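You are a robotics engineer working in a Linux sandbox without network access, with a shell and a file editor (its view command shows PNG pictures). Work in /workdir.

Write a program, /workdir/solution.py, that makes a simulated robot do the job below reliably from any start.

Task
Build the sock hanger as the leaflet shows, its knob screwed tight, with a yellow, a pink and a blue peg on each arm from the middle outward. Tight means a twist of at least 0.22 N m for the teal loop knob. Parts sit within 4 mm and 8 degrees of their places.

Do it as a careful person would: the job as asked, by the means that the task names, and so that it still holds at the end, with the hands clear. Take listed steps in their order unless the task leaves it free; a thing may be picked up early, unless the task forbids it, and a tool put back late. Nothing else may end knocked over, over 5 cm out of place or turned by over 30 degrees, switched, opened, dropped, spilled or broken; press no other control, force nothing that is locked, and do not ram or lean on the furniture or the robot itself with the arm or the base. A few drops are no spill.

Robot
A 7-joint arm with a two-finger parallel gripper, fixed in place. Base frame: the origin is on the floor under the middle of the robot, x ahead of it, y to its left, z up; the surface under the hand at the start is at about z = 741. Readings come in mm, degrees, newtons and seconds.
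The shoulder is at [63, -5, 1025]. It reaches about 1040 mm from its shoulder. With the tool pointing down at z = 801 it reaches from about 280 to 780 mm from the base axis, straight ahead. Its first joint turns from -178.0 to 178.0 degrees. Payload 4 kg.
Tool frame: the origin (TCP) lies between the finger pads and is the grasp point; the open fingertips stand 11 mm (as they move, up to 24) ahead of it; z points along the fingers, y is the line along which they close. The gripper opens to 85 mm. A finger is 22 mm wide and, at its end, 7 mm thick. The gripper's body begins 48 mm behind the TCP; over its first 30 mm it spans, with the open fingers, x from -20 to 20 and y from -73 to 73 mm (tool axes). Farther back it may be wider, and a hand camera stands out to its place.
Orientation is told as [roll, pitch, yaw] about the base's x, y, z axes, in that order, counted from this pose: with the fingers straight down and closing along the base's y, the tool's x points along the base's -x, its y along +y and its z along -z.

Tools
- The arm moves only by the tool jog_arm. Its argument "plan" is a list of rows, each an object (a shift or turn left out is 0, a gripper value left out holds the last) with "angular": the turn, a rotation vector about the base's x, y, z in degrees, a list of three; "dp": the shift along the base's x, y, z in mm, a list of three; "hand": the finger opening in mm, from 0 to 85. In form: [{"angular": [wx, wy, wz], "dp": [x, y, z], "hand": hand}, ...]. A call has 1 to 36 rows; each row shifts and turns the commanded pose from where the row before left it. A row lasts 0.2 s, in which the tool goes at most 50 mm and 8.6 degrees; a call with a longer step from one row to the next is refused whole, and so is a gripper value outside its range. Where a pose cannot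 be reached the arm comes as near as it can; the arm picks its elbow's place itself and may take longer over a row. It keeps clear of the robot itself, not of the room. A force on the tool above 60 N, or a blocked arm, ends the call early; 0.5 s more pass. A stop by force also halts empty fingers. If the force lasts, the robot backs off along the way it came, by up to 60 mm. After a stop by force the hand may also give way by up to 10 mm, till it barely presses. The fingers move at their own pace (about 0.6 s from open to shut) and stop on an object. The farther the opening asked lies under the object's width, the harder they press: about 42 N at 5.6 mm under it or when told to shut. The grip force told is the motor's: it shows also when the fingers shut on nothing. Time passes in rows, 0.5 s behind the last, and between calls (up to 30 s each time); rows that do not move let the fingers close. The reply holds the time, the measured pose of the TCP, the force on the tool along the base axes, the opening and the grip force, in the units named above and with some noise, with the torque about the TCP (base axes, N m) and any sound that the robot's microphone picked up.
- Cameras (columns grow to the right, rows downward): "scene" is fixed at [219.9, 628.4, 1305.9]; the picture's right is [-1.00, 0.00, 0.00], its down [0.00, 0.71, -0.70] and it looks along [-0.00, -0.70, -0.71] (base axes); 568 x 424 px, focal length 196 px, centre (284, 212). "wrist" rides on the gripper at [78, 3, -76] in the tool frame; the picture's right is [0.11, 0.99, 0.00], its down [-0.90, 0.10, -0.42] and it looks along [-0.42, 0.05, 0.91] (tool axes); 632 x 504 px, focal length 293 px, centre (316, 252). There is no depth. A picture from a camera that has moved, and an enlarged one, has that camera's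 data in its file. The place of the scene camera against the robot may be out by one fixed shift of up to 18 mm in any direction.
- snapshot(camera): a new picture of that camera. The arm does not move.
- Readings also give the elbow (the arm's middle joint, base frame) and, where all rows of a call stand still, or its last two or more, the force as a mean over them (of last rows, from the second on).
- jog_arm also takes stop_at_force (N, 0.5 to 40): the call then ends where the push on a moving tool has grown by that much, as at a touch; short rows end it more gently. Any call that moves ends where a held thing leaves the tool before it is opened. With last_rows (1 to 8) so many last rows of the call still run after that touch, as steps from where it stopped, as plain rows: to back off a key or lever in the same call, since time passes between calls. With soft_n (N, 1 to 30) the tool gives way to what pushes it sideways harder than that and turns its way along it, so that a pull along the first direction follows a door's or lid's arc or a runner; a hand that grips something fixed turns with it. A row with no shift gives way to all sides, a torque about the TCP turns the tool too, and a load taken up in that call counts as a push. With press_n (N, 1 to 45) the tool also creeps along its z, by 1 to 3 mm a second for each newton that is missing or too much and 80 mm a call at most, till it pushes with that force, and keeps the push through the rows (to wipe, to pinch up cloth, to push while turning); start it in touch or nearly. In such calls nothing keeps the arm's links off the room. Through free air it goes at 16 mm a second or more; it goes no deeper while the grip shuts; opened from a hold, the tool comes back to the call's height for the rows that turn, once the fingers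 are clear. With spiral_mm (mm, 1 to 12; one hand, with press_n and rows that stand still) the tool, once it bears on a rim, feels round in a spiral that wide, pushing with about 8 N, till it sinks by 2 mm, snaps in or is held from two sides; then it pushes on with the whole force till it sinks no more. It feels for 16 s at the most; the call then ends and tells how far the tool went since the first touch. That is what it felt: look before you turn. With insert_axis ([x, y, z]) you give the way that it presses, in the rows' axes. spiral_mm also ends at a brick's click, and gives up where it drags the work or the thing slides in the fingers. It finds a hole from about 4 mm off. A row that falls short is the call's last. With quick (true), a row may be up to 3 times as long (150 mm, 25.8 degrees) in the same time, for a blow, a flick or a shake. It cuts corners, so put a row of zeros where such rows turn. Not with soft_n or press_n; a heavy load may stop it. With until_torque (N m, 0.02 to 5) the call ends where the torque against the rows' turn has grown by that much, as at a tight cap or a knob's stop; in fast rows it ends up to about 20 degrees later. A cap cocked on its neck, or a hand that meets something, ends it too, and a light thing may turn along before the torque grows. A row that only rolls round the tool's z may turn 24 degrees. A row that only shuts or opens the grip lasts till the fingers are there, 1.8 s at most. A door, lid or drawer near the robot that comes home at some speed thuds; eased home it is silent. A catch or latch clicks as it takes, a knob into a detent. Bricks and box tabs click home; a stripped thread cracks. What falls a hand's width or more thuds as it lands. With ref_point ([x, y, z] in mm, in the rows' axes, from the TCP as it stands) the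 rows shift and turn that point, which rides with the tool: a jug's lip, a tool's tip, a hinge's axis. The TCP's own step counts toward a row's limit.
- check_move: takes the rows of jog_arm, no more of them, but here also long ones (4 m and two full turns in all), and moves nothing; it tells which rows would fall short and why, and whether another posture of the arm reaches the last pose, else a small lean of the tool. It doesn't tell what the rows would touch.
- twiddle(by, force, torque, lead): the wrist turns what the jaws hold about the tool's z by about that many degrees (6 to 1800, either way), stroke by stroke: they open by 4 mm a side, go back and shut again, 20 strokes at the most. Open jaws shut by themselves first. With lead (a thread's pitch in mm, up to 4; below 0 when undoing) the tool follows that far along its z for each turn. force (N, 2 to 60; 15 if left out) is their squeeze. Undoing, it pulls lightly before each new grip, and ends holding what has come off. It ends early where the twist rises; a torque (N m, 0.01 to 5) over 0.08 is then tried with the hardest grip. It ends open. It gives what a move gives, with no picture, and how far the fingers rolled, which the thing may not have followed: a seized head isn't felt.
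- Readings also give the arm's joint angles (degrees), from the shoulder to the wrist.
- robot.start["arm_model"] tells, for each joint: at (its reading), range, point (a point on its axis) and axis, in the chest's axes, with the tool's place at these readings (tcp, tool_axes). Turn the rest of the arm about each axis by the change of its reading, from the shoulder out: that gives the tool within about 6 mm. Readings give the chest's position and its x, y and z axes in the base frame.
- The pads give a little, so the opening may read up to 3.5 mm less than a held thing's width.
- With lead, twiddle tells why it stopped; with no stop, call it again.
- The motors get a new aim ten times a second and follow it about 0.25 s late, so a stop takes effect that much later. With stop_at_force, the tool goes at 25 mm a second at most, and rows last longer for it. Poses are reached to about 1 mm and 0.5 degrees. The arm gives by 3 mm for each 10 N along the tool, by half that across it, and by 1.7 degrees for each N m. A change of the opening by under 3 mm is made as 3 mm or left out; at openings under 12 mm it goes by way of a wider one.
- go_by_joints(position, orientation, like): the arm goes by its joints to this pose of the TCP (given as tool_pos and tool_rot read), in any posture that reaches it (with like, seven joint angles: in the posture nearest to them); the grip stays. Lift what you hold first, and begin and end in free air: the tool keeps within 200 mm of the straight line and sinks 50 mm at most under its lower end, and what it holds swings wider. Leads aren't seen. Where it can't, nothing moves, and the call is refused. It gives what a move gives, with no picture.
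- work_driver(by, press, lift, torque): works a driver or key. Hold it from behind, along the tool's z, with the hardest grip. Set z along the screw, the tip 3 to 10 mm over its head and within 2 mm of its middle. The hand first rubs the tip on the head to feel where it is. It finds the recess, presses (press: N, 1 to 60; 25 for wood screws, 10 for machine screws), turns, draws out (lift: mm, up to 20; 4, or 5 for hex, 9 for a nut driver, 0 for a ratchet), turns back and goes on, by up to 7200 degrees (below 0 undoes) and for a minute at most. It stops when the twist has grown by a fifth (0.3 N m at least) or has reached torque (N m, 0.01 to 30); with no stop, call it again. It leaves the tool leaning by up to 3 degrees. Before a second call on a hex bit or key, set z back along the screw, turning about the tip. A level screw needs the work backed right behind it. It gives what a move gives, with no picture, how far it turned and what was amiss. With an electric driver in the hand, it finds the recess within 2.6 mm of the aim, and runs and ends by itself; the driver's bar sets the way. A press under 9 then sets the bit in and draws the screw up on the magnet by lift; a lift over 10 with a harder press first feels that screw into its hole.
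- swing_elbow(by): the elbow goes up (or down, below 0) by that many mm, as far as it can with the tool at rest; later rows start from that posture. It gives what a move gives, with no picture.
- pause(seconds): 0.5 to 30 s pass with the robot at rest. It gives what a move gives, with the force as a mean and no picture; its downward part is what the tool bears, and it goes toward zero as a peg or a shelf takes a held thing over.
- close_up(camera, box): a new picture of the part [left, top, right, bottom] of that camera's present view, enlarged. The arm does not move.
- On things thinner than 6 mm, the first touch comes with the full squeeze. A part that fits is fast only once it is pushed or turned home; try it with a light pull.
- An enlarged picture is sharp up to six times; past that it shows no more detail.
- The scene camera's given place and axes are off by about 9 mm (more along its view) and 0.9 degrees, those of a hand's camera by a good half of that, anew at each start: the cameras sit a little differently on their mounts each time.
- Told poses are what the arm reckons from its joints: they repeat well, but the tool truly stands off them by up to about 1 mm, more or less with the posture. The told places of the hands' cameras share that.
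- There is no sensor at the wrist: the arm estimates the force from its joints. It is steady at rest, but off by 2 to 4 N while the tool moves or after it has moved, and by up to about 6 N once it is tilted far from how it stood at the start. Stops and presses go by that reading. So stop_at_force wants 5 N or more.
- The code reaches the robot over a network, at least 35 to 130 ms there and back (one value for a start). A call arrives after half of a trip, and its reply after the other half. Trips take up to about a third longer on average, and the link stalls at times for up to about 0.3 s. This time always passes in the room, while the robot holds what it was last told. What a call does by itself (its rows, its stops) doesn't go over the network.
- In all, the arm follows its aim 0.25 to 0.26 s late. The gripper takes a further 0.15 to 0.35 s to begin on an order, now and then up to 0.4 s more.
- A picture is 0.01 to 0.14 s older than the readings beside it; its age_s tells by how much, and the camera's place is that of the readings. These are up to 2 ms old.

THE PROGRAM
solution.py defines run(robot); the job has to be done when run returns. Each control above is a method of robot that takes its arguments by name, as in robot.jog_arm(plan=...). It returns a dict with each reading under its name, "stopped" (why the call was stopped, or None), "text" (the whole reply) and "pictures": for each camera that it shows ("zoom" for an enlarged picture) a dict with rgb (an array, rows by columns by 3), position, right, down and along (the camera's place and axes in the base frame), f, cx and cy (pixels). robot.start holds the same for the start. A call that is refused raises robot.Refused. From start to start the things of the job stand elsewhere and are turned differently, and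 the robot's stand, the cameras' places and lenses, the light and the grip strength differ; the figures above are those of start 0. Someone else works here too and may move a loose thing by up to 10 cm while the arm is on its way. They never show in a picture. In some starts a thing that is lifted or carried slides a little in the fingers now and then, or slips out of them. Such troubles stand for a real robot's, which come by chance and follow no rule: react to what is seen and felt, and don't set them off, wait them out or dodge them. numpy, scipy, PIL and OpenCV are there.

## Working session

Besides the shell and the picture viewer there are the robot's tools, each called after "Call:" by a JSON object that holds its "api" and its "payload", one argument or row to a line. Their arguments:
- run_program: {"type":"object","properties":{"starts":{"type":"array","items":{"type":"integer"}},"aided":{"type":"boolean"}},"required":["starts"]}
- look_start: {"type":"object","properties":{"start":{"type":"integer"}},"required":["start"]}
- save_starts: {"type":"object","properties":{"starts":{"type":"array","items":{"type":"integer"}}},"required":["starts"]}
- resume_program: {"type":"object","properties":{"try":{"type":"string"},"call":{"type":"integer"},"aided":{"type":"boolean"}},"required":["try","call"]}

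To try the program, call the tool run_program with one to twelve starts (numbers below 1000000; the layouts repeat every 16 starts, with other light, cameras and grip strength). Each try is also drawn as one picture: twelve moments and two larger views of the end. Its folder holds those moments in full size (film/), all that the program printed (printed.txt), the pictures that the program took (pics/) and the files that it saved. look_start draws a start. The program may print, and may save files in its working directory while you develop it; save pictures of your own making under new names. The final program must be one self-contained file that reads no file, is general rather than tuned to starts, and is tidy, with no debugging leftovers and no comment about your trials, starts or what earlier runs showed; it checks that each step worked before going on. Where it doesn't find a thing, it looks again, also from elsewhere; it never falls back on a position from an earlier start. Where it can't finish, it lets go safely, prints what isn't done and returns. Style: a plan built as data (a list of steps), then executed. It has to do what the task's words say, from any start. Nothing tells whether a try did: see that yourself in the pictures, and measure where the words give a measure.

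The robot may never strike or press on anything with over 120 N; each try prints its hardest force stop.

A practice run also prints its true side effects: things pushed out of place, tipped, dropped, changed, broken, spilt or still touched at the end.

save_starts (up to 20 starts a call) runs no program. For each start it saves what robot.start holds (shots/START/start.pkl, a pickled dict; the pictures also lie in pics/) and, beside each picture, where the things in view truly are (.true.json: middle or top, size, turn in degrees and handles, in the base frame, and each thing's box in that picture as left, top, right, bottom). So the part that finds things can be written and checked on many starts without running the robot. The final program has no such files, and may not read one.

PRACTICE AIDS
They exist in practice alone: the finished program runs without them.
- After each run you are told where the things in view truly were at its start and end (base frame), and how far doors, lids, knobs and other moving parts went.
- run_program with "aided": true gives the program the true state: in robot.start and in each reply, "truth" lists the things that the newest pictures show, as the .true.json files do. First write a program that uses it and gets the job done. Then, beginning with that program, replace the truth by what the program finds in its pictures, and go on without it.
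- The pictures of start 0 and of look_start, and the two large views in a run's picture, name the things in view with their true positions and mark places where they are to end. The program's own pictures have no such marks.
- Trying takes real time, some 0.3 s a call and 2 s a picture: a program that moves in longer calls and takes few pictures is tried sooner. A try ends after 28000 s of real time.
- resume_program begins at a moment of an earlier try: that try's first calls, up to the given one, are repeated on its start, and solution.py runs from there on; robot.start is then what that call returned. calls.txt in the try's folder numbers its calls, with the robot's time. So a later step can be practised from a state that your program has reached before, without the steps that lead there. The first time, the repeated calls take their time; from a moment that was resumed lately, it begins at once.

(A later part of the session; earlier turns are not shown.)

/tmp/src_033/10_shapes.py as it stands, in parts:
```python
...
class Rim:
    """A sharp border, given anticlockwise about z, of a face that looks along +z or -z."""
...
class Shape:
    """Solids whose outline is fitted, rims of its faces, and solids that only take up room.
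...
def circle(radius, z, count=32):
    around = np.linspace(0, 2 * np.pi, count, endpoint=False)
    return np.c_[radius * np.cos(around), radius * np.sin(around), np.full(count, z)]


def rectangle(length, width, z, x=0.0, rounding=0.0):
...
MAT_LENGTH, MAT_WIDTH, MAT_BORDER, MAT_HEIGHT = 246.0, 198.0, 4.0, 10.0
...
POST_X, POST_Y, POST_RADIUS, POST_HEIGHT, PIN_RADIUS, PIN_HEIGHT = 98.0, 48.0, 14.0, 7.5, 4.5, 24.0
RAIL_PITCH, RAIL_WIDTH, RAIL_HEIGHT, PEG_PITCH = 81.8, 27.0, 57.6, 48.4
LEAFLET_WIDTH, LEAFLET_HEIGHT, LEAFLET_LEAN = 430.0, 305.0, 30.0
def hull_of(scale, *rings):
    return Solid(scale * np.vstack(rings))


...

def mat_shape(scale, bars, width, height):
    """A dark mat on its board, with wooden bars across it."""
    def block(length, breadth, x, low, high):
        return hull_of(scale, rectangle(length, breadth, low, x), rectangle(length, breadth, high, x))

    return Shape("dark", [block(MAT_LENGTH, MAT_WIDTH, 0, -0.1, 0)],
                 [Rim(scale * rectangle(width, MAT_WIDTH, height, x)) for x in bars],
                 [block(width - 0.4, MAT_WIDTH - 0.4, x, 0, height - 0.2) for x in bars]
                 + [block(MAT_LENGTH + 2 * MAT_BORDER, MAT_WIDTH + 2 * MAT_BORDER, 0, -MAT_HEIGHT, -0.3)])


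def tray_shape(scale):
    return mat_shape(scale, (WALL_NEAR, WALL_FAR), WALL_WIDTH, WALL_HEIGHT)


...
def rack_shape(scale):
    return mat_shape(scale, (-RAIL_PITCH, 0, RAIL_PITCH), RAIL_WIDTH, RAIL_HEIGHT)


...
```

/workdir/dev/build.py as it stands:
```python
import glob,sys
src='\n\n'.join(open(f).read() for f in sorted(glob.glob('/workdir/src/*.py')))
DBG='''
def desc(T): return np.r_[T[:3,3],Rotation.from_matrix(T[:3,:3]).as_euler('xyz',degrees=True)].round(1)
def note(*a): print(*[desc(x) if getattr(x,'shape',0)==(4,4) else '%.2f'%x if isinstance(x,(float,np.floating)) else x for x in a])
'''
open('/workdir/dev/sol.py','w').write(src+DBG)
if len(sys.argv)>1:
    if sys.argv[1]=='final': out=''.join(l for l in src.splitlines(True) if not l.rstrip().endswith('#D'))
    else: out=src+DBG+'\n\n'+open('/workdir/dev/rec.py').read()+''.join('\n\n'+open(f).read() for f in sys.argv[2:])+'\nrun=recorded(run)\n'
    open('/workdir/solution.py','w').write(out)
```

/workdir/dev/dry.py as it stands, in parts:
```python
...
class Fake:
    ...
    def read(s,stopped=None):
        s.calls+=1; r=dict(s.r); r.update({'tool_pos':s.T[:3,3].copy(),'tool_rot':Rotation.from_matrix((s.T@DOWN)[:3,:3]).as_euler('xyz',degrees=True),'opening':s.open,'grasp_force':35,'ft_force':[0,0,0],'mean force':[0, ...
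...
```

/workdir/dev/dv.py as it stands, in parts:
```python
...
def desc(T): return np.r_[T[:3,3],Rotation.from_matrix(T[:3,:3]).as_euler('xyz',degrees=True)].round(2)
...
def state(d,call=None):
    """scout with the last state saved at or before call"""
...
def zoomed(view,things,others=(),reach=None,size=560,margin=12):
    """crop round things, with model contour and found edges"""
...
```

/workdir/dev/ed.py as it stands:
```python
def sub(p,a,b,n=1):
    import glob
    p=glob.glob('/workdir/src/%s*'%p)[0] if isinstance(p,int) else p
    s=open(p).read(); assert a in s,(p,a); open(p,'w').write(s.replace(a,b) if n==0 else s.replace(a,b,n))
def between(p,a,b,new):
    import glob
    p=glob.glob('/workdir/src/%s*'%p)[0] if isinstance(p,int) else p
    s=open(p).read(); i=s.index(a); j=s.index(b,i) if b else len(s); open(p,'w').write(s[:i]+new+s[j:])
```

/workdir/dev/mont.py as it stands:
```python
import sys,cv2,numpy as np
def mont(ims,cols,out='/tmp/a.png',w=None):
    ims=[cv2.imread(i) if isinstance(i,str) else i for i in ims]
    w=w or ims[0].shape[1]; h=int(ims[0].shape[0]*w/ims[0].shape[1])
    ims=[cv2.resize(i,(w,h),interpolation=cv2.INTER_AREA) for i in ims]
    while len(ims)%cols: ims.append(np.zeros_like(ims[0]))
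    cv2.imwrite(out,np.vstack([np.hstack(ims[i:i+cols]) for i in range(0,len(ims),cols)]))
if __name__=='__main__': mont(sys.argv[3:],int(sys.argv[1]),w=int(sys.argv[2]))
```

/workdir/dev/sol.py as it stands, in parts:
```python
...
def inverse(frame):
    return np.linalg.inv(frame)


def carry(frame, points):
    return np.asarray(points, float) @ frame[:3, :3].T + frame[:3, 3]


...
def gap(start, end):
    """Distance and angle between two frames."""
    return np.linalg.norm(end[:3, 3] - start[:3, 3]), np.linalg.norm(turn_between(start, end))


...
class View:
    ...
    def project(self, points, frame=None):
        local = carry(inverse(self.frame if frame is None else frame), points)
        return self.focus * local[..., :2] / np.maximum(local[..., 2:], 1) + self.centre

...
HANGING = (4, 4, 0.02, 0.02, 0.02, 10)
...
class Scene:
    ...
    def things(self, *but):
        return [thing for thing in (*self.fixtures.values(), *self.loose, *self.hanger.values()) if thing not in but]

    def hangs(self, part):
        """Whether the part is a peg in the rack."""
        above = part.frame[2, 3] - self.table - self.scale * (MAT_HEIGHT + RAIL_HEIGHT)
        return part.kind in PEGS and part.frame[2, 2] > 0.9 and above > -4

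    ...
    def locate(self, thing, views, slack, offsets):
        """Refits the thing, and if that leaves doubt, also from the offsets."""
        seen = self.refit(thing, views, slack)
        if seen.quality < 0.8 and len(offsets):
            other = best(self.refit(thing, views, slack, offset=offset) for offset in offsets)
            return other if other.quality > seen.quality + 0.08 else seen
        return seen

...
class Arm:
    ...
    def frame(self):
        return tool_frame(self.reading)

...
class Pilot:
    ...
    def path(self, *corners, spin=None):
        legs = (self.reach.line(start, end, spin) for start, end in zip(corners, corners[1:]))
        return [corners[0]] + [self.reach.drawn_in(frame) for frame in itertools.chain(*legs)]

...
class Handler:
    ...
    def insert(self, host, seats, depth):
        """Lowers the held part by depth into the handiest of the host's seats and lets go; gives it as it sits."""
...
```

```bash
cd /workdir && sed -n 1,142p src/10_shapes.py; cat > /tmp/t.py <<'EOF'
import sys,re; sys.path.insert(0,'/workdir/dev')
from dv import *
ims=[]
for run,call,pics in (('033_start112',693,(678,)),('033_start113',270,(270,))):
    S=state(run,call); sc=S.scene; rack=sc.fixtures['rack']; s=sc.scale
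    for i in pics:
        v=S.v(i)
        P=v.project(carry(rack.frame,s*np.array([(x,y,z) for x in (-100,100) for y in (-100,100) for z in (0,60)]))); a=np.clip(P.min(0),0,None); n=(np.minimum(P.max(0),v.size)-a).max(); k=800/n
        im=cv2.warpAffine(np.clip(v.rgb[:,:,::-1]*1.3,0,255).astype(np.uint8),np.float32([[k,0,-a[0]*k],[0,k,-a[1]*k]]),(800,800),flags=cv2.INTER_CUBIC)
        for x in (-RAIL_PITCH,0,RAIL_PITCH):
            for dx in (-13.5,13.5):
                pts=np.array([(x+dx,y,z) for y,z in ((-99,0),(-99,57.6),(99,57.6),(99,0),(91,0),(91,49.6),(-91,49.6),(-91,0))])
                u=(v.project(carry(rack.frame,s*pts))-a)*k
                cv2.polylines(im,[(u*16).astype(np.int32)],True,(0,0,255) if dx<0 else (255,0,0),1,cv2.LINE_AA,4)
        ims.append(im)
cv2.imwrite('/tmp/m.png',np.hstack(ims))
EOF
python3 /tmp/t.py
```

```text
# ---------------------------------------------------------------- shapes

ROOMY = 25.0


class Solid:
    """The convex hull of some points."""

    def __init__(self, points):
        self.hull = hull = ConvexHull(points)
        self.points = hull.points[hull.vertices]
        self.planes = hull.equations[np.unique(hull.equations.round(3), axis=0, return_index=True)[1]]
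        self.middle = (self.points.min(0) + self.points.max(0)) / 2
        self.radius = np.linalg.norm(self.points - self.middle, axis=1).max()

    def creases(self):
        """The two ends of every edge."""
        hull = self.hull
        for face, corner in np.argwhere(hull.neighbors > np.arange(len(hull.neighbors))[:, None]):
            if hull.equations[face, :3] @ hull.equations[hull.neighbors[face, corner], :3] < 0.999:
                yield hull.points[np.delete(hull.simplices[face], corner)]

    def distance(self, points):
        """A lower bound of each point's distance; negative inside."""
        return (points @ self.planes[:, :3].T + self.planes[:, 3]).max(1)

    def crossed(self, eye, points, margin, beyond=1.0):
        """Which sight lines from the eye to the points pass through the solid grown by margin."""
        rays = points - eye
        aside = np.linalg.norm(np.cross(unit(rays), self.middle - eye), axis=1)
        near = aside < self.radius + 2 * abs(margin)
        if near.any():
            room = margin - self.planes[:, :3] @ eye - self.planes[:, 3]
            speed = rays[near] @ self.planes[:, :3].T + 1e-12
            enter = np.where(speed < 0, room / speed, 0).max(1)
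            leave = np.where(speed > 0, room / speed, beyond).min(1)
            near[near] = np.maximum(enter, 0) < np.minimum(leave, beyond)
        return near


@dataclass
class Rim:
    """A sharp border, given anticlockwise about z, of a face that looks along +z or -z."""
    corners: np.ndarray
    facing: int = 1
    hole: bool = True


@dataclass
class Shape:
    """Solids whose outline is fitted, rims of its faces, and solids that only take up room.

    If distinct, each solid's outline also counts where another of them lies behind it.
    The tint is how far its hue has been seen to lie off the usual one of its colour.
    """
    colour: str
    solids: list
    rims: list = field(default_factory=list)
    extras: list = field(default_factory=list)
    distinct: bool = False
    tint: float = 0.0

    @property
    def bulk(self):
        return self.solids + self.extras

    def points(self):
        return np.vstack([solid.points for solid in self.solids])

    def middle(self):
        return (self.points.min(0) + self.points.max(0)) / 2

    def wire(self):
        """Points along all edges."""
        return thinned(np.vstack([solid.points for solid in self.bulk]
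                                 + [np.linspace(a, b, int(np.linalg.norm(b - a) / 4) + 2)
                                    for solid in self.bulk for a, b in solid.creases()]), 4)

    def core(self):
        """Points well inside."""
        return thinned(np.vstack([0.25 * solid.middle + 0.75 * np.linspace(a, b, 9)
                                  for solid in self.solids for a, b in solid.creases()]), 4)

    def bounds(self):
        return self.wire.min(0), self.wire.max(0)

    def case(self):
        return box(*zip(*self.bounds))

    def jolts(self):
        """Shifts and turns that each move it by some 8 mm."""
        pivot, axes = shift(*self.core.mean(0)), np.vstack([np.eye(3), -np.eye(3)])
        levers = (np.linalg.norm(np.cross(self.points - pivot[:3, 3], axis), axis=1).mean() for axis in axes)
        return ([shift(*8 * axis) for axis in axes]
                + [pivot @ turn(*np.degrees(7 / lever) * axis) @ inverse(pivot) for axis, lever in zip(axes, levers)])

    def distance(self, points):
        """How near the nearest of the points comes, up to ROOMY; negative inside."""
        low, high = self.bounds
        points = points[np.all((points > low - ROOMY) & (points < high + ROOMY), axis=1)]
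        return min([ROOMY] + [solid.distance(points).min() for solid in self.bulk if len(points)])


def thinned(points, spacing):
    return points[np.unique((points / spacing).round(), axis=0, return_index=True)[1]]


def circle(radius, z, count=32):
    around = np.linspace(0, 2 * np.pi, count, endpoint=False)
    return np.c_[radius * np.cos(around), radius * np.sin(around), np.full(count, z)]


def rectangle(length, width, z, x=0.0, rounding=0.0):
    corners = []
    for quarter, (sx, sy) in enumerate(((1, 1), (-1, 1), (-1, -1), (1, -1))):
        for a in np.radians(90 * quarter + np.linspace(0, 90, 4 if rounding else 1)):
            corners.append((x + sx * (length / 2 - rounding) + rounding * np.cos(a),
                            sy * (width / 2 - rounding) + rounding * np.sin(a), z))
    return np.array(corners)


def box(xs, ys, zs):
    return Solid(np.array(list(itertools.product(xs, ys, zs)), float))


HUB_RADIUS, HUB_DEPTH, HUB_HEIGHT = 38.27, 27.2, 159.8
FOOT_RADIUS, FOOT_HEIGHT, POLE_RADIUS = 72.3, 11.1, 13.0
STUD_RADIUS, STUD_HEIGHT = 3.0, 34.3
SOCKET_OFFSET, SOCKET_LENGTH, SOCKET_WIDTH = 23.1, 14.37, 16.31
BAR_START, BAR_END, BAR_WIDTH, BAR_HEIGHT, BAR_ROUNDING = -9.1, 144.9, 25.1, 11.4, 4.8
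BAR_MIDDLE = (BAR_START + BAR_END) / 2
TENON_LENGTH, TENON_WIDTH, TENON_DEPTH, TENON_CHAMFER = 13.5, 15.4, 23.1, 1.9
SLOT_FIRST, SLOT_PITCH, SLOT_LENGTH, SLOT_WIDTH = 49.25, 38.65, 10.9, 15.7
COVER_RADIUS, COVER_HEIGHT, COVER_HOLE = 27.5, 8.5, 5.55
KNOB_RADIUS, KNOB_HEIGHT, KNOB_CHAMFER, KNOB_LEAD_IN = 16.3, 20.75, 2.0, 8.0
```

View /tmp/m.png

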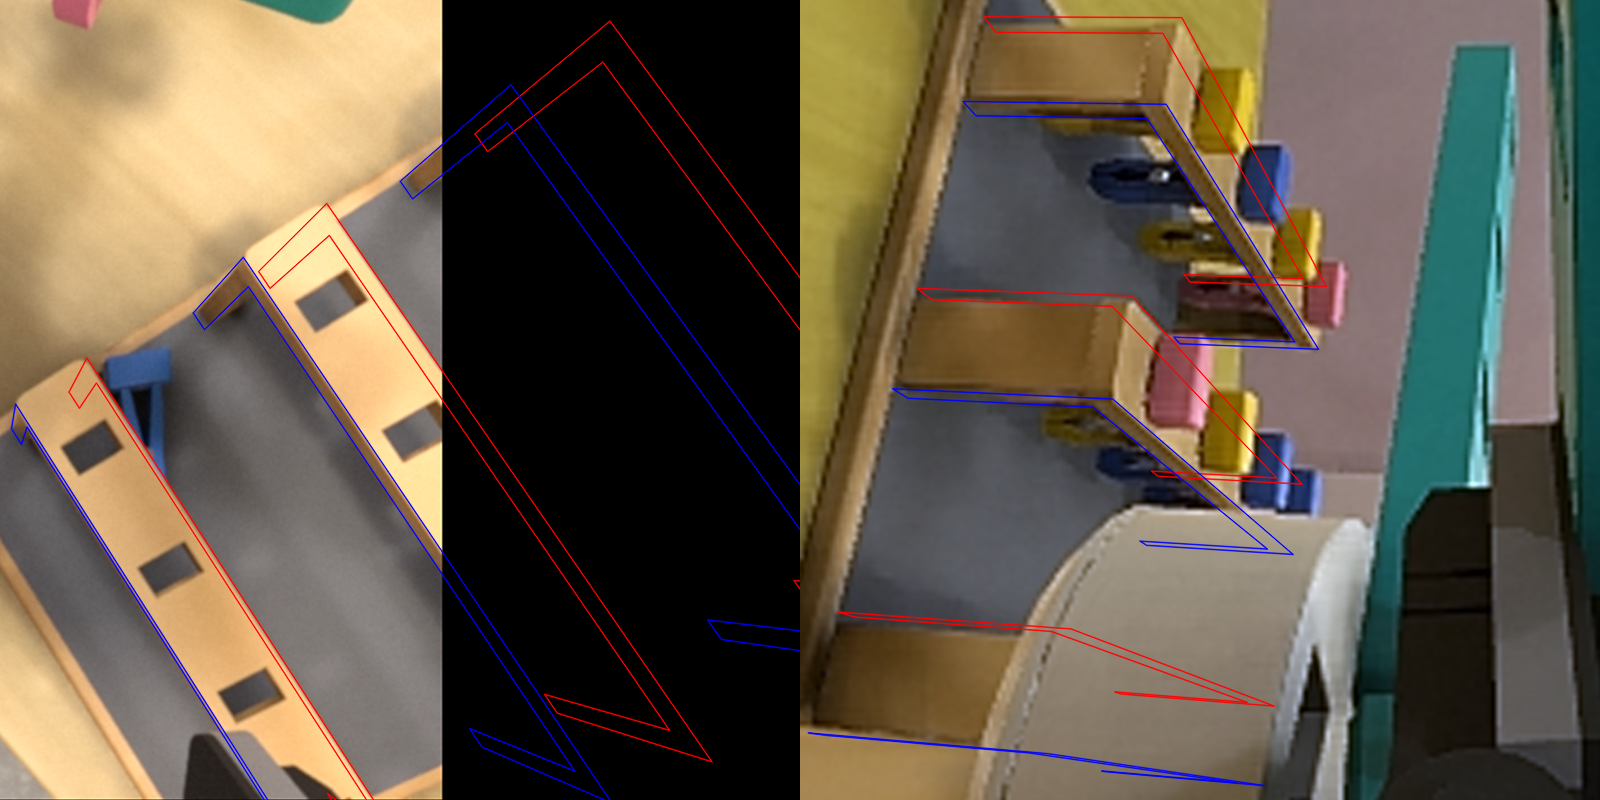

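```bash
cd /workdir && cat > /tmp/e.py <<'EOF'
import sys; sys.path.insert(0,'dev')
from ed import *
sub(10,'RAIL_PITCH, RAIL_WIDTH, RAIL_HEIGHT, PEG_PITCH = 81.8, 27.0, 57.6, 48.4','RAIL_PITCH, RAIL_WIDTH, RAIL_HEIGHT, RAIL_THICKNESS, PEG_PITCH = 81.8, 27.0, 57.6, 8.0, 48.4')
between(10,'def mat_shape','def tray_shape','''def mat_shape(scale, bars, width, height, underside=0.0):
    """A dark mat on its board, with wooden bars across it; bars with a raised underside stand on legs."""
    def block(length, breadth, low, high, x=0.0, y=0.0):
        return hull_of(scale, *(rectangle(length, breadth, z) + (x, y, 0) for z in (low, high)))

    legs = [end * (MAT_WIDTH - RAIL_THICKNESS) / 2 for end in (-1, 1) if underside]
    return Shape("dark", [block(MAT_LENGTH, MAT_WIDTH, -0.1, 0)],
                 [Rim(scale * rectangle(width, MAT_WIDTH, height, x)) for x in bars],
                 [block(width - 0.4, MAT_WIDTH - 0.4, underside, height - 0.2, x) for x in bars]
                 + [block(width - 0.4, RAIL_THICKNESS - 0.4, 0, underside, x, y) for x in bars for y in legs]
                 + [block(MAT_LENGTH + 2 * MAT_BORDER, MAT_WIDTH + 2 * MAT_BORDER, -MAT_HEIGHT, -0.3)])


''')
sub(10,'RAIL_WIDTH, RAIL_HEIGHT)\n','RAIL_WIDTH, RAIL_HEIGHT, RAIL_HEIGHT - RAIL_THICKNESS)\n')
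EOF
python3 /tmp/e.py; sed -n '/^def mat_shape/,/^def post_shape/p' src/10_shapes.py | tail -12; cat > /tmp/t.py <<'EOF'
import sys,re; sys.path.insert(0,'/workdir/dev')
from dv import *
rows=[]
for d in sorted(glob.glob('runs/03[23]_start*')):
    t=open(d+'/out.txt').read(); out=[]
    for a,s,b in re.findall(r'\[(\d+)\] take \w+ peg \[(.*?)\].*\n(?:.*hanger.*\n)?\[(\d+)\]   seen',t):
        S=state(os.path.basename(d),int(a)); sc=S.scene; p=np.array(s.split(),float)[:3]
        pegs=[x for x in sc.loose if np.linalg.norm(x.frame[:3,3]-p)<3 and sc.hangs(x)]
        if not pegs: continue
        v=[S.v(int(b))]; new=sc.locate(pegs[0],v,HANGING,circle(5,0,6))
        sc.fixtures['rack'].shape=mat_shape(sc.scale,(-RAIL_PITCH,0,RAIL_PITCH),RAIL_WIDTH,RAIL_HEIGHT)
        old=sc.locate(pegs[0],v,HANGING,circle(5,0,6))
        out.append([old.quality,new.quality,*gap(old.frame,new.frame)])
    if out: out=np.array(out); print(d[5:],len(out),'min q',out[:,:2].min(0),'mean',out.mean(0),'max gap',out[:,2:].max(0),flush=True)
EOF
python3 /tmp/t.py
```

```text
    return Shape("dark", [block(MAT_LENGTH, MAT_WIDTH, -0.1, 0)],
                 [Rim(scale * rectangle(width, MAT_WIDTH, height, x)) for x in bars],
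                 [block(width - 0.4, MAT_WIDTH - 0.4, underside, height - 0.2, x) for x in bars]
                 + [block(width - 0.4, RAIL_THICKNESS - 0.4, 0, underside, x, y) for x in bars for y in legs]
                 + [block(MAT_LENGTH + 2 * MAT_BORDER, MAT_WIDTH + 2 * MAT_BORDER, -MAT_HEIGHT, -0.3)])


def tray_shape(scale):
    return mat_shape(scale, (WALL_NEAR, WALL_FAR), WALL_WIDTH, WALL_HEIGHT)


def post_shape(scale):
032_start100 12 min q [0.94 0.9 ] mean [0.99 0.98 0.05 0.11] max gap [0.21 0.51]
032_start101 12 min q [0.73 0.8 ] mean [0.94 0.95 0.04 0.06] max gap [0.08 0.15]Traceback (most recent call last):
  File "/tmp/t.py", line 7, in <module>
    S=state(os.path.basename(d),int(a)); sc=S.scene; p=np.array(s.split(),float)[:3]
  File "/workdir/dev/dv.py", line 92, in state
    ns=sorted(int(os.path.basename(f)[5:-4]) for f in glob.glob(d+'/state[0-9]*.pkl')); n=max(k for k in ns if call is None or k<=call)
                                                                                          ~~~^^^^^^^^^^^^^^^^^^^^^^^^^^^^^^^^^^^^^^^^^^
ValueError: max() iterable argument is empty
```

```bash
cd /workdir && df -h . | tail -1; sed -i "s/^        S=state(os.path.basename(d),int(a)); sc=S.scene;/        if not os.path.exists(d+'\/state%s.pkl'%a): continue\n        S=state(os.path.basename(d),int(a)); sc=S.scene;/" /tmp/t.py; python3 /tmp/t.py
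```

```text
/dev/vda        252G   12G   71G  14% /
032_start100 12 min q [0.94 0.9 ] mean [0.99 0.98 0.05 0.11] max gap [0.21 0.51]
032_start101 12 min q [0.73 0.8 ] mean [0.94 0.95 0.04 0.06] max gap [0.08 0.15]
032_start102 10 min q [0.75 0.79] mean [0.91 0.93 0.04 0.09] max gap [0.06 0.33]
032_start103 11 min q [0.72 0.8 ] mean [0.94 0.95 0.03 0.06] max gap [0.07 0.23]
032_start104 12 min q [0.76 0.79] mean [0.94 0.94 0.07 0.06] max gap [0.17 0.22]
032_start105 12 min q [0.74 0.84] mean [0.97 0.97 0.04 0.05] max gap [0.09 0.16]
032_start106 12 min q [0.76 0.77] mean [0.94 0.94 0.04 0.04] max gap [0.09 0.18]
032_start107 9 min q [0.76 0.82] mean [0.91 0.93 0.04 0.06] max gap [0.1  0.15]
032_start108 12 min q [0.93 0.91] mean [0.97 0.96 0.01 0.01] max gap [0.03 0.04]
032_start98 12 min q [0.72 0.75] mean [0.91 0.91 0.15 0.1 ] max gap [1.24 0.25]
032_start99 9 min q [0.66 0.66] mean [0.81 0.82 0.29 0.07] max gap [2.31 0.15]
033_start109 12 min q [0.84 0.74] mean [0.96 0.94 0.07 0.12] max gap [0.22 0.96]
033_start110 12 min q [0.67 0.67] mean [0.93 0.93 0.04 0.03] max gap [0.11 0.1 ]
033_start111 12 min q [0.74 0.76] mean [0.95 0.96 0.01 0.02] max gap [0.05 0.09]
033_start112 11 min q [0.7  0.75] mean [0.96 0.96 0.1  0.1 ] max gap [0.36 0.33]
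033_start113 12 min q [0.77 0.79] mean [0.94 0.9  0.03 0.1 ] max gap [0.09 0.34]
033_start114 12 min q [0.76 0.8 ] mean [0.94 0.92 0.08 0.05] max gap [0.33 0.17]
033_start115 11 min q [0.93 0.94] mean [0.98 0.98 0.04 0.04] max gap [0.06 0.09]
033_start116 12 min q [0.97 0.95] mean [0.99 0.99 0.03 0.02] max gap [0.06 0.07]
033_start117 12 min q [0.76 0.85] mean [0.93 0.95 0.03 0.08] max gap [0.1  0.25]
033_start118 10 min q [0.9  0.95] mean [0.98 0.99 0.03 0.06] max gap [0.08 0.23]
033_start119 12 min q [0.73 0.78] mean [0.94 0.94 0.03 0.02] max gap [0.07 0.04]
033_start120 12 min q [0.73 0.74] mean [0.92 0.93 0.04 0.03] max gap [0.13 0.05]
```

```bash
cd /workdir && cat > /tmp/t2.py <<'EOF'
import sys,re; sys.path.insert(0,'/workdir/dev')
from dv import *
ims=[]
for d in ('runs/032_start98','runs/032_start99'):
    t=open(d+'/out.txt').read(); out=[]
    for a,s,b in re.findall(r'\[(\d+)\] take \w+ peg \[(.*?)\].*\n(?:.*hanger.*\n)?\[(\d+)\]   seen',t):
        if not os.path.exists(d+'/state%s.pkl'%a): continue
        S=state(os.path.basename(d),int(a)); sc=S.scene; p=np.array(s.split(),float)[:3]
        pegs=[x for x in sc.loose if np.linalg.norm(x.frame[:3,3]-p)<3 and sc.hangs(x)]
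        if not pegs: continue
        v=[S.v(int(b))]; new=sc.locate(pegs[0],v,HANGING,circle(5,0,6)); i1=zoomed(v[0],[new],sc.things(pegs[0]),size=330,margin=30)
        sc.fixtures['rack'].shape=mat_shape(sc.scale,(-RAIL_PITCH,0,RAIL_PITCH),RAIL_WIDTH,RAIL_HEIGHT)
        old=sc.locate(pegs[0],v,HANGING,circle(5,0,6))
        if gap(old.frame,new.frame)[0]>.5:
            print(d,b,desc(inverse(pegs[0].frame)@old.frame),desc(inverse(pegs[0].frame)@new.frame))
            ims+=[zoomed(v[0],[old],sc.things(pegs[0]),size=330,margin=30),i1]
cv2.imwrite('/tmp/m.png',np.hstack(ims))
EOF
python3 /tmp/t2.py
```

```text
runs/032_start98 551 [ 0.03 -2.48 -0.   -0.   -0.   -0.06] [ 0.01 -1.24 -0.   -0.    0.   -0.28]
runs/032_start99 389 [-1.11  3.4  -0.    0.    0.   -0.19] [-1.13  1.08 -0.    0.   -0.   -0.2 ]
```

View /tmp/m.png

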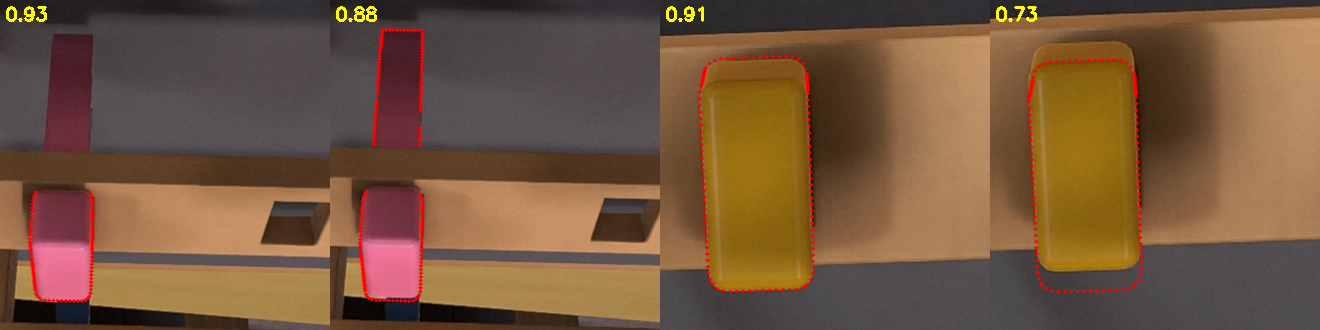

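```bash
cd /workdir && cat src/00_head.py | sed -n 1,87p; cat src/50_pilot.py; cat dev/x_peg.py dev/x_res.py
```

```text
"""Builds the standing sock hanger: four arms, the cover, the knob, then twelve pegs.

Every thing is a union of convex solids. Its pose comes from fitting that model's edges to
pictures of the wrist camera, which is first calibrated on the hub. The same models serve to
choose grips that are in reach and clear of the surroundings. Lengths are mm, angles degrees.
"""
import contextlib
import copy
import functools
import itertools
from dataclasses import dataclass, field

import cv2
import numpy as np
from scipy.optimize import least_squares
from scipy.spatial import ConvexHull
from scipy.spatial.distance import cdist
from scipy.spatial.transform import Rotation

UP = np.array([0.0, 0.0, 1.0])
DOWN = np.diag([-1.0, 1.0, -1.0, 1.0])
ROUGH_TABLE = 741.0
ROUGH_CAMERA = (78.0, 0.0, -76.0)


class Trouble(Exception):
    """A step did not work out."""


# ---------------------------------------------------------------- poses

def pose(rotation=np.eye(3), place=(0, 0, 0)):
    frame = np.eye(4)
    frame[:3, :3] = rotation
    frame[:3, 3] = place
    return frame


def shift(x=0.0, y=0.0, z=0.0):
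    return pose(place=(x, y, z))


def turn(x=0.0, y=0.0, z=0.0):
    return pose(cv2.Rodrigues(np.radians([x, y, z], dtype=float))[0])


def inverse(frame):
    return np.linalg.inv(frame)


def carry(frame, points):
    return np.asarray(points, float) @ frame[:3, :3].T + frame[:3, 3]


def unit(vectors):
    return vectors / (np.linalg.norm(vectors, axis=-1, keepdims=True) + 1e-12)


def turn_between(start, end):
    """The rotation vector, in base axes, that takes one frame's axes to the other's."""
    return Rotation.from_matrix(end[:3, :3] @ start[:3, :3].T).as_rotvec(degrees=True)


def gap(start, end):
    """Distance and angle between two frames."""
    return np.linalg.norm(end[:3, 3] - start[:3, 3]), np.linalg.norm(turn_between(start, end))


def angle(a, b):
    return np.degrees(np.arccos(np.clip(unit(a) @ unit(b), -1, 1)))


def swing(a, b):
    """The shortest rotation that takes direction a to direction b."""
    return turn(*(unit(np.cross(a, b)) * angle(a, b)))


def bearing(vector):
    return np.degrees(np.arctan2(vector[1], vector[0]))


def wrap(degrees):
    return (degrees + 180) % 360 - 180


def yaw_between(start, end):
    return wrap(bearing(end[:3, 0]) - bearing(start[:3, 0]))
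# ---------------------------------------------------------------- getting about

CRUISE, HEADROOM = 255.0, 80.0


class Pilot:
    """Takes the hand, and what it holds, through the scene without touching anything."""

    def __init__(self, arm, scene):
        self.arm, self.scene, self.reach = arm, scene, arm.reach

    def moving(self, frame):
        return [hand_at(frame, self.arm.opening)] + self.arm.load(frame)

    def room(self, frame):
        return min(self.scene.clearance(thing) for thing in (*self.moving(frame), self.reach.forearm(frame)))

    def path(self, *corners, spin=None):
        legs = (self.reach.line(start, end, spin) for start, end in zip(corners, corners[1:]))
        return [corners[0]] + [self.reach.drawn_in(frame) for frame in itertools.chain(*legs)]

    def risk(self, frames):
        """Zero for a way that is easy on the joints and keeps well clear, infinite for one that may touch."""
        ends = [(frame[:3, 3], self.room(frame)) for frame in (frames[0], frames[-1])]
        squeeze = 0
        for frame in itertools.chain(*(self.reach.line(a, b, step=14) for a, b in zip(frames, frames[1:]))):
            room = self.room(frame)
            needed, wished = (min(most, *(there - 2 + slope * np.linalg.norm(frame[:3, 3] - end)
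                                          for end, there in ends))
                              for most, slope in ((4, 0.01), (22, 0.2)))
            if room < needed:
                return np.inf
            squeeze = max(squeeze, wished - room)
        return squeeze / 8 + 2 * any(self.reach.strain(frame) == np.inf for frame in frames[3:])

    def safest(self, paths):
        path = cheapest([(rank / 14, frames) for rank, frames in enumerate(paths)], self.risk)
        if not path:
            self.reach.missed.append(paths[0][0])
            raise Trouble("there is no clear way for the hand")
        return path

    def climb(self, start):
        """The way from a frame up to where all that moves is higher than the hanger."""
        rise = self.scene.table + CRUISE - min(thing.bottom for thing in self.moving(start))
        if rise < 5:
            return [start]
        heading = bearing(-start[:3, 2])
        steps = [np.zeros(3), -50 * start[:3, 2]]
        steps += [carry(turn(z=heading + side), (length, 0, 5)) for length in (45, 90, 145, 18)
                  for side in sorted(range(-135, 181, 45), key=abs)]
        tops = (self.reach.eased(shift(x, y, max(rise, z)) @ start) for x, y, z in steps)
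        return self.safest([self.path(start, shift(*step) @ start, top) for step, top in zip(steps, tops)])

    def near(self, goal):
        distance, degrees = gap(self.arm.frame, goal)
        return distance < 15 and degrees < 4

    def go(self, frames, strict=True):
        if len(frames) > 1:
            stopped = self.arm.follow(frames[1:])
            if stopped or (strict and not self.near(frames[-1])):
                self.reach.missed.append(frames[-1])
                if self.arm.wound_up:
                    self.arm.do("swing_elbow", by=200)
                raise Trouble(f"the arm does not get where it is sent ({stopped or 'it falls short'})")

    def rise(self):
        self.go(self.climb(self.arm.frame))

    def hover(self, goal):
        """Goes to a safe height over the goal; by the joints, high up, if the straight way winds the arm up."""
        self.rise()
        start, end = self.arm.frame, self.climb(goal)[-1]
        spin, paths = self.arm.spin_to(end), []
        for extra in (0, 40, 80, 130, 180):
            up, over = (self.reach.drawn_in(shift(z=extra) @ frame) for frame in (start, end))
            paths.append(self.path(start, up)[:-1] + self.path(up, over, spin=spin) + self.path(over, end)[1:])
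        self.go(self.safest(paths), strict=False)
        if self.arm.wound_up or not self.near(end):
            self.go(self.path(self.arm.frame, shift(z=HEADROOM) @ self.arm.frame), strict=False)
            self.arm.by_joints(self.reach.drawn_in(shift(z=HEADROOM) @ end))
            self.go(self.path(self.arm.frame, end))

    def travel(self, goal):
        descent = self.climb(goal)[::-1]
        distance, degrees = gap(self.arm.frame, descent[0])
        if distance > 5 or degrees > 2:
            self.hover(goal)
        self.go(descent)

    def viewpoints(self, middle, distance, spins):
        """Tool frames whose camera has the point in the clear part of its picture."""
        sights = [unit(np.array([-0.17, aside, 1])) for aside in ((0, -0.5, 0.5) if self.arm.held else (0,))]
        for lean, side, spin, sight in itertools.product(range(-30, 61, 15), range(-40, 41, 20), spins, sights):
            frame = turn(z=bearing(self.reach.outward(middle))) @ turn(side, -lean) @ turn(z=spin) @ DOWN
            yield shift(*middle - carry(frame, distance * sight + self.arm.mount[:3, 3])) @ frame, carry(frame, sight)

    def look_at(self, points, distance, earlier=(), spins=range(60, 301, 30), but=()):
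        """Takes a picture of the points, from another side than the earlier views."""
        middle, options = points.mean(0), []
        for frame, sight in self.viewpoints(middle, distance, spins):
            cost = 2 * self.reach.strain(frame) + (angle(sight, -UP) / 35) ** 2
            if cost < np.inf:
                cost += gap(self.arm.frame, frame)[0] / 500 + abs(self.arm.spin_to(frame)) / 250
                cost += sum(4 * np.exp(-(angle(sight, middle - view.eye) / 24) ** 2) for view in earlier)
                options.append((cost, frame))

        def hidden(frame):
            if self.room(frame) < 20:
                return np.inf
            return 6 * np.mean(~self.arm.vantage(frame).shows(points, self.scene.things(*but)))

        frame = cheapest(options, hidden)
        if frame is None:
            raise Trouble("the camera cannot get a view")
        self.travel(frame)
        return self.arm.look(points)


def cheapest(options, *surcharges):
    """The option, of (cost, option) pairs, that costs about least with its slow-to-reckon surcharges."""
    to_beat, choice = np.inf, None
    for cost, option in sorted(options, key=lambda pair: pair[0]):
        for surcharge in surcharges:
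            if cost < to_beat:
                cost += surcharge(option)
        if cost < to_beat:
            to_beat, choice = cost - 0.12, option
    return choice
def run(robot):
    b=builder(robot,'016_start0',241); arm,sc,H=b.arm,b.scene,b.handler; s=sc.scale
    def tr(): return [(t['centre'],t['tilt']) for t in REC.truth if ('hanging peg' in t['name'] and t['centre'][2]>850) or 'stand' in t['name']]
    def vh(points):
        view=arm.look(np.vstack([arm.load(arm.frame)[0].points,points])); held=view.blockers.pop()
        seen=fit(held,[view],(2,.7,.3,2,2,.5),2,sc.things(),view.tool); note('held',inverse(held.frame)@seen.frame,seen.quality)
        view.blockers.append(seen); arm.held=held.at(inverse(view.tool)@seen.frame); return view
    H.view_held=vh
    for place,stops in ((SLOTS[2][1],(9,)),(SLOTS[2][3],()),(SLOTS[2][2],()),(SLOTS[1][1],())):
        host=sc.hanger[place.host]
        move=b.planner.choose([p for p in sc.loose if p.kind==place.kind],[b.home(place)@turn(z=a) for a in (0,180)]); H.take(move)
        seat=inverse(host.frame)@move.goal; tool=lambda h: shift(z=h)@host.frame@seat@inverse(arm.held.frame)
        b.pilot.hover(tool(66)); b.scout.check_hanger(); b.pilot.travel(tool(66))
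        for h in (57,53): H.line_up(host,seat); arm.slide(tool(h),5)
        for h in [48,45,42,39,35,30,24,16,9,4,1,0,-1,-2,-3]:
            arm.slide(tool(h),3); note('at',h,inverse(host.frame@seat)@arm.frame@arm.held.frame,arm.force,arm.reading.get('sound'),tr()[0][1],min(tr(),key=lambda t:np.linalg.norm(t[0]-arm.frame[:3,3])))
            if arm.force[2]>14: break
            if h in stops:
                held=arm.held; arm.held=None; arm.grip(22); arm.do('pause',seconds=1); z0=tr(); note('released',z0); arm.look(held.at(arm.frame@held.frame).points,15)
                arm.grip(0); note('again',arm.opening,tr())
                if arm.opening<8: break
                arm.held=held
        H.let_go(12); note('let go',tr()); sc.hanger[place.name]=move.part.at(host.frame@seat); arm.look(sc.hanger[place.name].points,15)
        b.pilot.rise()
    # tipping
    host=sc.hanger['arm 1']; f=host.frame@shift(s*(SLOT_FIRST+2*SLOT_PITCH),0,s*BAR_HEIGHT+24)
    f=min((f@turn(z=a)@DOWN for a in (90,-90)),key=lambda f:abs(arm.reach.joints(f)[6]))
    arm.grip(0); b.pilot.travel(shift(z=30)@f)
    for h in (4,2,1,0,-1,-2,-3,-4,-5,-6,-8,-10,-12,-8,-4,0,4,30):
        arm.slide(shift(z=h)@f,3); note('press',h,(arm.frame-f)[2,3],arm.force,arm.reading.get('sound'),tr()[:2])
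    b.stand_clear()
RES=('013_start0',225,4)
def run(robot):
    scout=restore(robot,*RES[:2]); b=Builder.__new__(Builder); b.scout=scout; b.arm,b.scene,b.pilot=scout.arm,scout.scene,scout.pilot; b.handler=Handler(scout); b.planner=b.handler.planner
    for t in b.scene.things():
        u,_,v=np.linalg.svd(t.frame[:3,:3]); t.frame[:3,:3]=u@v
    for step in PLAN[RES[2]:]: b.perform(step)
    b.stand_clear()
```

```bash
cd /workdir && grep -n "lift_of\|let_go" src/*.py dev/dry*.py; cat dev/rec.py; cat dev/build.py; sed -n '/^class Thing/,/^def /p' src/10_shapes.py; sed -n '/^def fit/,/^def best/p' src/20_vision.py | head -80
```

```text
src/65_planner.py:28:    def lift_of(self, part):
src/65_planner.py:38:        lifts = [shift(z=share * self.lift_of(part)) for share in (0, 0.5, 1)]
src/70_handler.py:47:            self.let_go(max(arm.opening, grip.width))
src/70_handler.py:55:        arm.slide(shift(z=self.planner.lift_of(part)) @ arm.frame, 10)
src/70_handler.py:160:                self.let_go(move.grip.width)
src/70_handler.py:205:            self.let_go(grip.width + 10)
src/70_handler.py:220:            self.let_go(move.grip.width)
src/70_handler.py:242:        self.let_go(grip.width)
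src/70_handler.py:247:    def let_go(self, width):
def recorded(run):
    import pickle,traceback,time,builtins
    class Rec:
        def __init__(s,robot): s._r=robot; s.start=robot.start; s.Refused=robot.Refused; s.log=[('start',{},s._strip(robot.start))]; s.truth=robot.start.get('truth')
        def _strip(s,r):
            r=dict(r); r['pictures']={k:{kk:vv for kk,vv in v.items() if kk!='rgb'} for k,v in r.get('pictures',{}).items()}; return r
        def __getattr__(s,name):
            def call(**kw):
                try: r=getattr(s._r,name)(**kw)
                except s.Refused as e:
                    s.log.append((name,kw,{'refused':str(e),'pictures':{}})); raise
                s.log.append((name,kw,s._strip(r)))
                if r.get('truth'): s.truth=r['truth']
                if len(s.log)%50==0: pickle.dump(s.log,open('log.pkl','wb'))
                return r
            return call
    def wrapped(robot):
        rec=Rec(robot); out=open('out.txt','w')
        def pr(*a,**k): builtins.print('[%d]'%(len(rec.log)-1),*a,file=out,flush=True)
        globals()['print']=pr; globals()['REC']=rec
        np.set_printoptions(linewidth=200,suppress=True,precision=2)
        try: run(rec)
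        except Exception: pr('CRASH',traceback.format_exc()); builtins.print('CRASH')
        finally: pickle.dump(rec.log,open('log.pkl','wb'))
    return wrapped

def save_state(scout,tag=''):
    import pickle
    arm,scene,pilot=scout.arm,scout.scene,scout.pilot
    pickle.dump((arm.fix,arm.balance,scene.scale,scene.table,[[(k,t.kind,t.frame) for k,t in d] for d in (scene.fixtures.items(),enumerate(scene.loose),scene.hanger.items())],arm.held and (arm.held.kind,arm.held.frame)),open('state%d.pkl'%(len(REC.log)-1),'wb')); note('SAVED',tag); pickle.dump({k:v.shape.tint for k,v in scene.kinds.items()},open('tints.pkl','wb'))
def restore(robot,d,call):
    import pickle
    d='/workdir/runs/'+d; first=pickle.load(open(d+'/log.pkl','rb'))[0][2]
    r=robot.pause(seconds=.5); robot.start={**first,**r,'arm_model':first['arm_model']}; robot.log[0]=('start',{},robot.start)
    arm=Arm(robot); sc=Scene(); pilot=Pilot(arm,sc); scout=Scout(pilot)
    arm.fix,arm.balance,s,sc.table,(fx,lo,bu),held=pickle.load(open(d+'/state%d.pkl'%call,'rb')); sc.scale=s; sc.kinds=kinds_of(s)
    def mk(k,f): return Thing(k,stand_shape(s) if k=='stand' else foot_shape(s) if k=='foot' else post_shape(s) if k=='post' else leaflet_shape() if k=='leaflet' else sc.kinds[k].shape,f)
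    sc.fixtures={n:mk(k,f) for n,k,f in fx}; sc.loose=[mk(k,f) for n,k,f in lo]; sc.hanger={n:mk(k,f) for n,k,f in bu}
    arm.held=held and mk(*held)
    import os
    for k,t in (pickle.load(open(d+'/tints.pkl','rb')) if os.path.exists(d+'/tints.pkl') else {}).items(): sc.kinds[k].shape.tint=t
    return scout
def builder(robot,d,call):
    scout=restore(robot,d,call); b=Builder.__new__(Builder); b.scout=scout; b.arm,b.scene,b.pilot=scout.arm,scout.scene,scout.pilot; b.handler=Handler(scout); b.planner=b.handler.planner; b.clamped='knob' in b.scene.hanger; b.left_sites=[]
    return b
def truth(*names):
    for t in REC.truth or ():
        if any(n in t['name'] for n in names): note('   TRUTH',{k:v for k,v in t.items() if k not in('box','boxes')})
import glob,sys
src='\n\n'.join(open(f).read() for f in sorted(glob.glob('/workdir/src/*.py')))
DBG='''
def desc(T): return np.r_[T[:3,3],Rotation.from_matrix(T[:3,:3]).as_euler('xyz',degrees=True)].round(1)
def note(*a): print(*[desc(x) if getattr(x,'shape',0)==(4,4) else '%.2f'%x if isinstance(x,(float,np.floating)) else x for x in a])
'''
open('/workdir/dev/sol.py','w').write(src+DBG)
if len(sys.argv)>1:
    if sys.argv[1]=='final': out=''.join(l for l in src.splitlines(True) if not l.rstrip().endswith('#D'))
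    else: out=src+DBG+'\n\n'+open('/workdir/dev/rec.py').read()+''.join('\n\n'+open(f).read() for f in sys.argv[2:])+'\nrun=recorded(run)\n'
    open('/workdir/solution.py','w').write(out)
class Thing:
    """A shape at a pose in the base frame."""
    kind: str
    shape: Shape
    frame: np.ndarray
    quality: float = 1.0

    @property
    def middle(self):
        return carry(self.frame, self.shape.middle)

    @property
    def points(self):
        return carry(self.frame, self.shape.points)

    @property
    def bottom(self):
        return carry(self.frame, self.shape.wire)[:, 2].min()

    @property
    def radius(self):
        return np.linalg.norm(self.shape.points - self.shape.middle, axis=1).max()

    def at(self, frame, quality=1.0):
        return Thing(self.kind, self.shape, frame, quality)

    def clearance(self, other):
        cases = self.shape.case, other.shape.case
        apart = carry(self.frame, cases[0].middle) - carry(other.frame, cases[1].middle)
        if apart @ apart > (cases[0].radius + cases[1].radius + ROOMY) ** 2:
            return ROOMY
        relative = inverse(self.frame) @ other.frame
        corners = carry(relative, other.shape.case.points)
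        low, high = self.shape.bounds
        if max(*(low - corners.max(0)), *(corners.min(0) - high)) > ROOMY:
            return ROOMY
        return min(self.shape.distance(carry(relative, other.shape.wire)),
                   other.shape.distance(carry(inverse(relative), self.shape.wire)))

    def contains(self, points):
        points = carry(inverse(self.frame), points)
        return np.any([solid.distance(points) < 0 for solid in self.shape.bulk], 0)

    def hides(self, eye, points, margin, beyond=1.0):
        back = inverse(self.frame)
        eye, points = carry(back, eye), carry(back, points)
        hidden = self.shape.case.crossed(eye, points, 2 * margin, beyond)
        if hidden.any():
            hidden[hidden] = np.any([solid.crossed(eye, points[hidden], margin, beyond)
                                     for solid in self.shape.bulk], 0)
        return hidden


def best(things):
def fit(guess, views, slack=(8, 8, 8, 10, 10, 10), reach=5.0, others=(), axes=np.eye(4), riders=()):
    """Refines the pose of a thing, and of the riders that move with it, on one or more views.

    Slack is the expected error of the guess along and about the given axes. The result's
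    quality is the share of its visible contour that lies on edges of the pictures.
    """
    pivot = pose(axes[:3, :3], guess.middle)
    start = inverse(pivot) @ guess.frame
    stiffness = 1 / np.r_[slack, np.full(3 * len(views) - 3, 0.3)] ** 2
    state = np.zeros(len(stiffness))
    pixel = max(np.linalg.norm(view.eye - guess.middle) / view.focus for view in views)
    finest = max(2.0 if riders else 0.5, 2.5 * pixel)

    def frame_in(number):
        sway = state[3 + 3 * number:6 + 3 * number] if number else np.zeros(3)
        return shift(*sway) @ pivot @ nudge(state) @ start

    def things_in(number):
        return [thing.at(frame_in(number) @ inverse(guess.frame) @ thing.frame) for thing in (guess, *riders)]

    for span in np.r_[reach, np.geomspace(max(reach, finest), finest, 3 if riders else 5)]:
        edges = [joint_edges(things_in(k), view, span, others) for k, view in enumerate(views)]
        for tolerance in span * np.array([0.6, 0.4, 0.25, 0.18]):
            normal, pull = np.diag(stiffness), stiffness * state
            for k, (view, seen) in enumerate(zip(views, edges)):
                frame = frame_in(k)
                misses = seen.misses(inverse(view.frame) @ frame)
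                planes = seen.planes @ view.frame[:3, :3].T
                slopes = np.zeros((len(misses), len(state)))
                slopes[:, :3] = planes @ pivot[:3, :3]
                levers = carry(inverse(pivot) @ frame, seen.points) - state[:3]
                slopes[:, 3:6] = np.radians(np.cross(levers, slopes[:, :3]))
                if k:
                    slopes[:, 3 + 3 * k:6 + 3 * k] = planes
                weights = seen.weights / (1 + (misses / tolerance) ** 2) ** 2 / (2 * tolerance) ** 2
                normal += slopes.T @ (slopes * weights[:, None])
                pull += slopes.T @ (misses * weights)
            state -= np.linalg.solve(normal, pull)
    hits = np.concatenate([seen.weights * (np.abs(seen.misses(inverse(view.frame) @ frame_in(k))) < 0.5 * finest)
                           for k, (view, seen) in enumerate(zip(views, edges))])
    return guess.at(frame_in(0), hits.sum() / max(len(hits), 30))


def fill(thing, views, others=()):
    """The share of the thing's visible inside that has its colour."""
    colours = colours_at(carry(thing.frame, thing.shape.core), views, others)
    return likeness(colours[None], thing.shape).mean() if len(colours) > 3 else 0.0
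```

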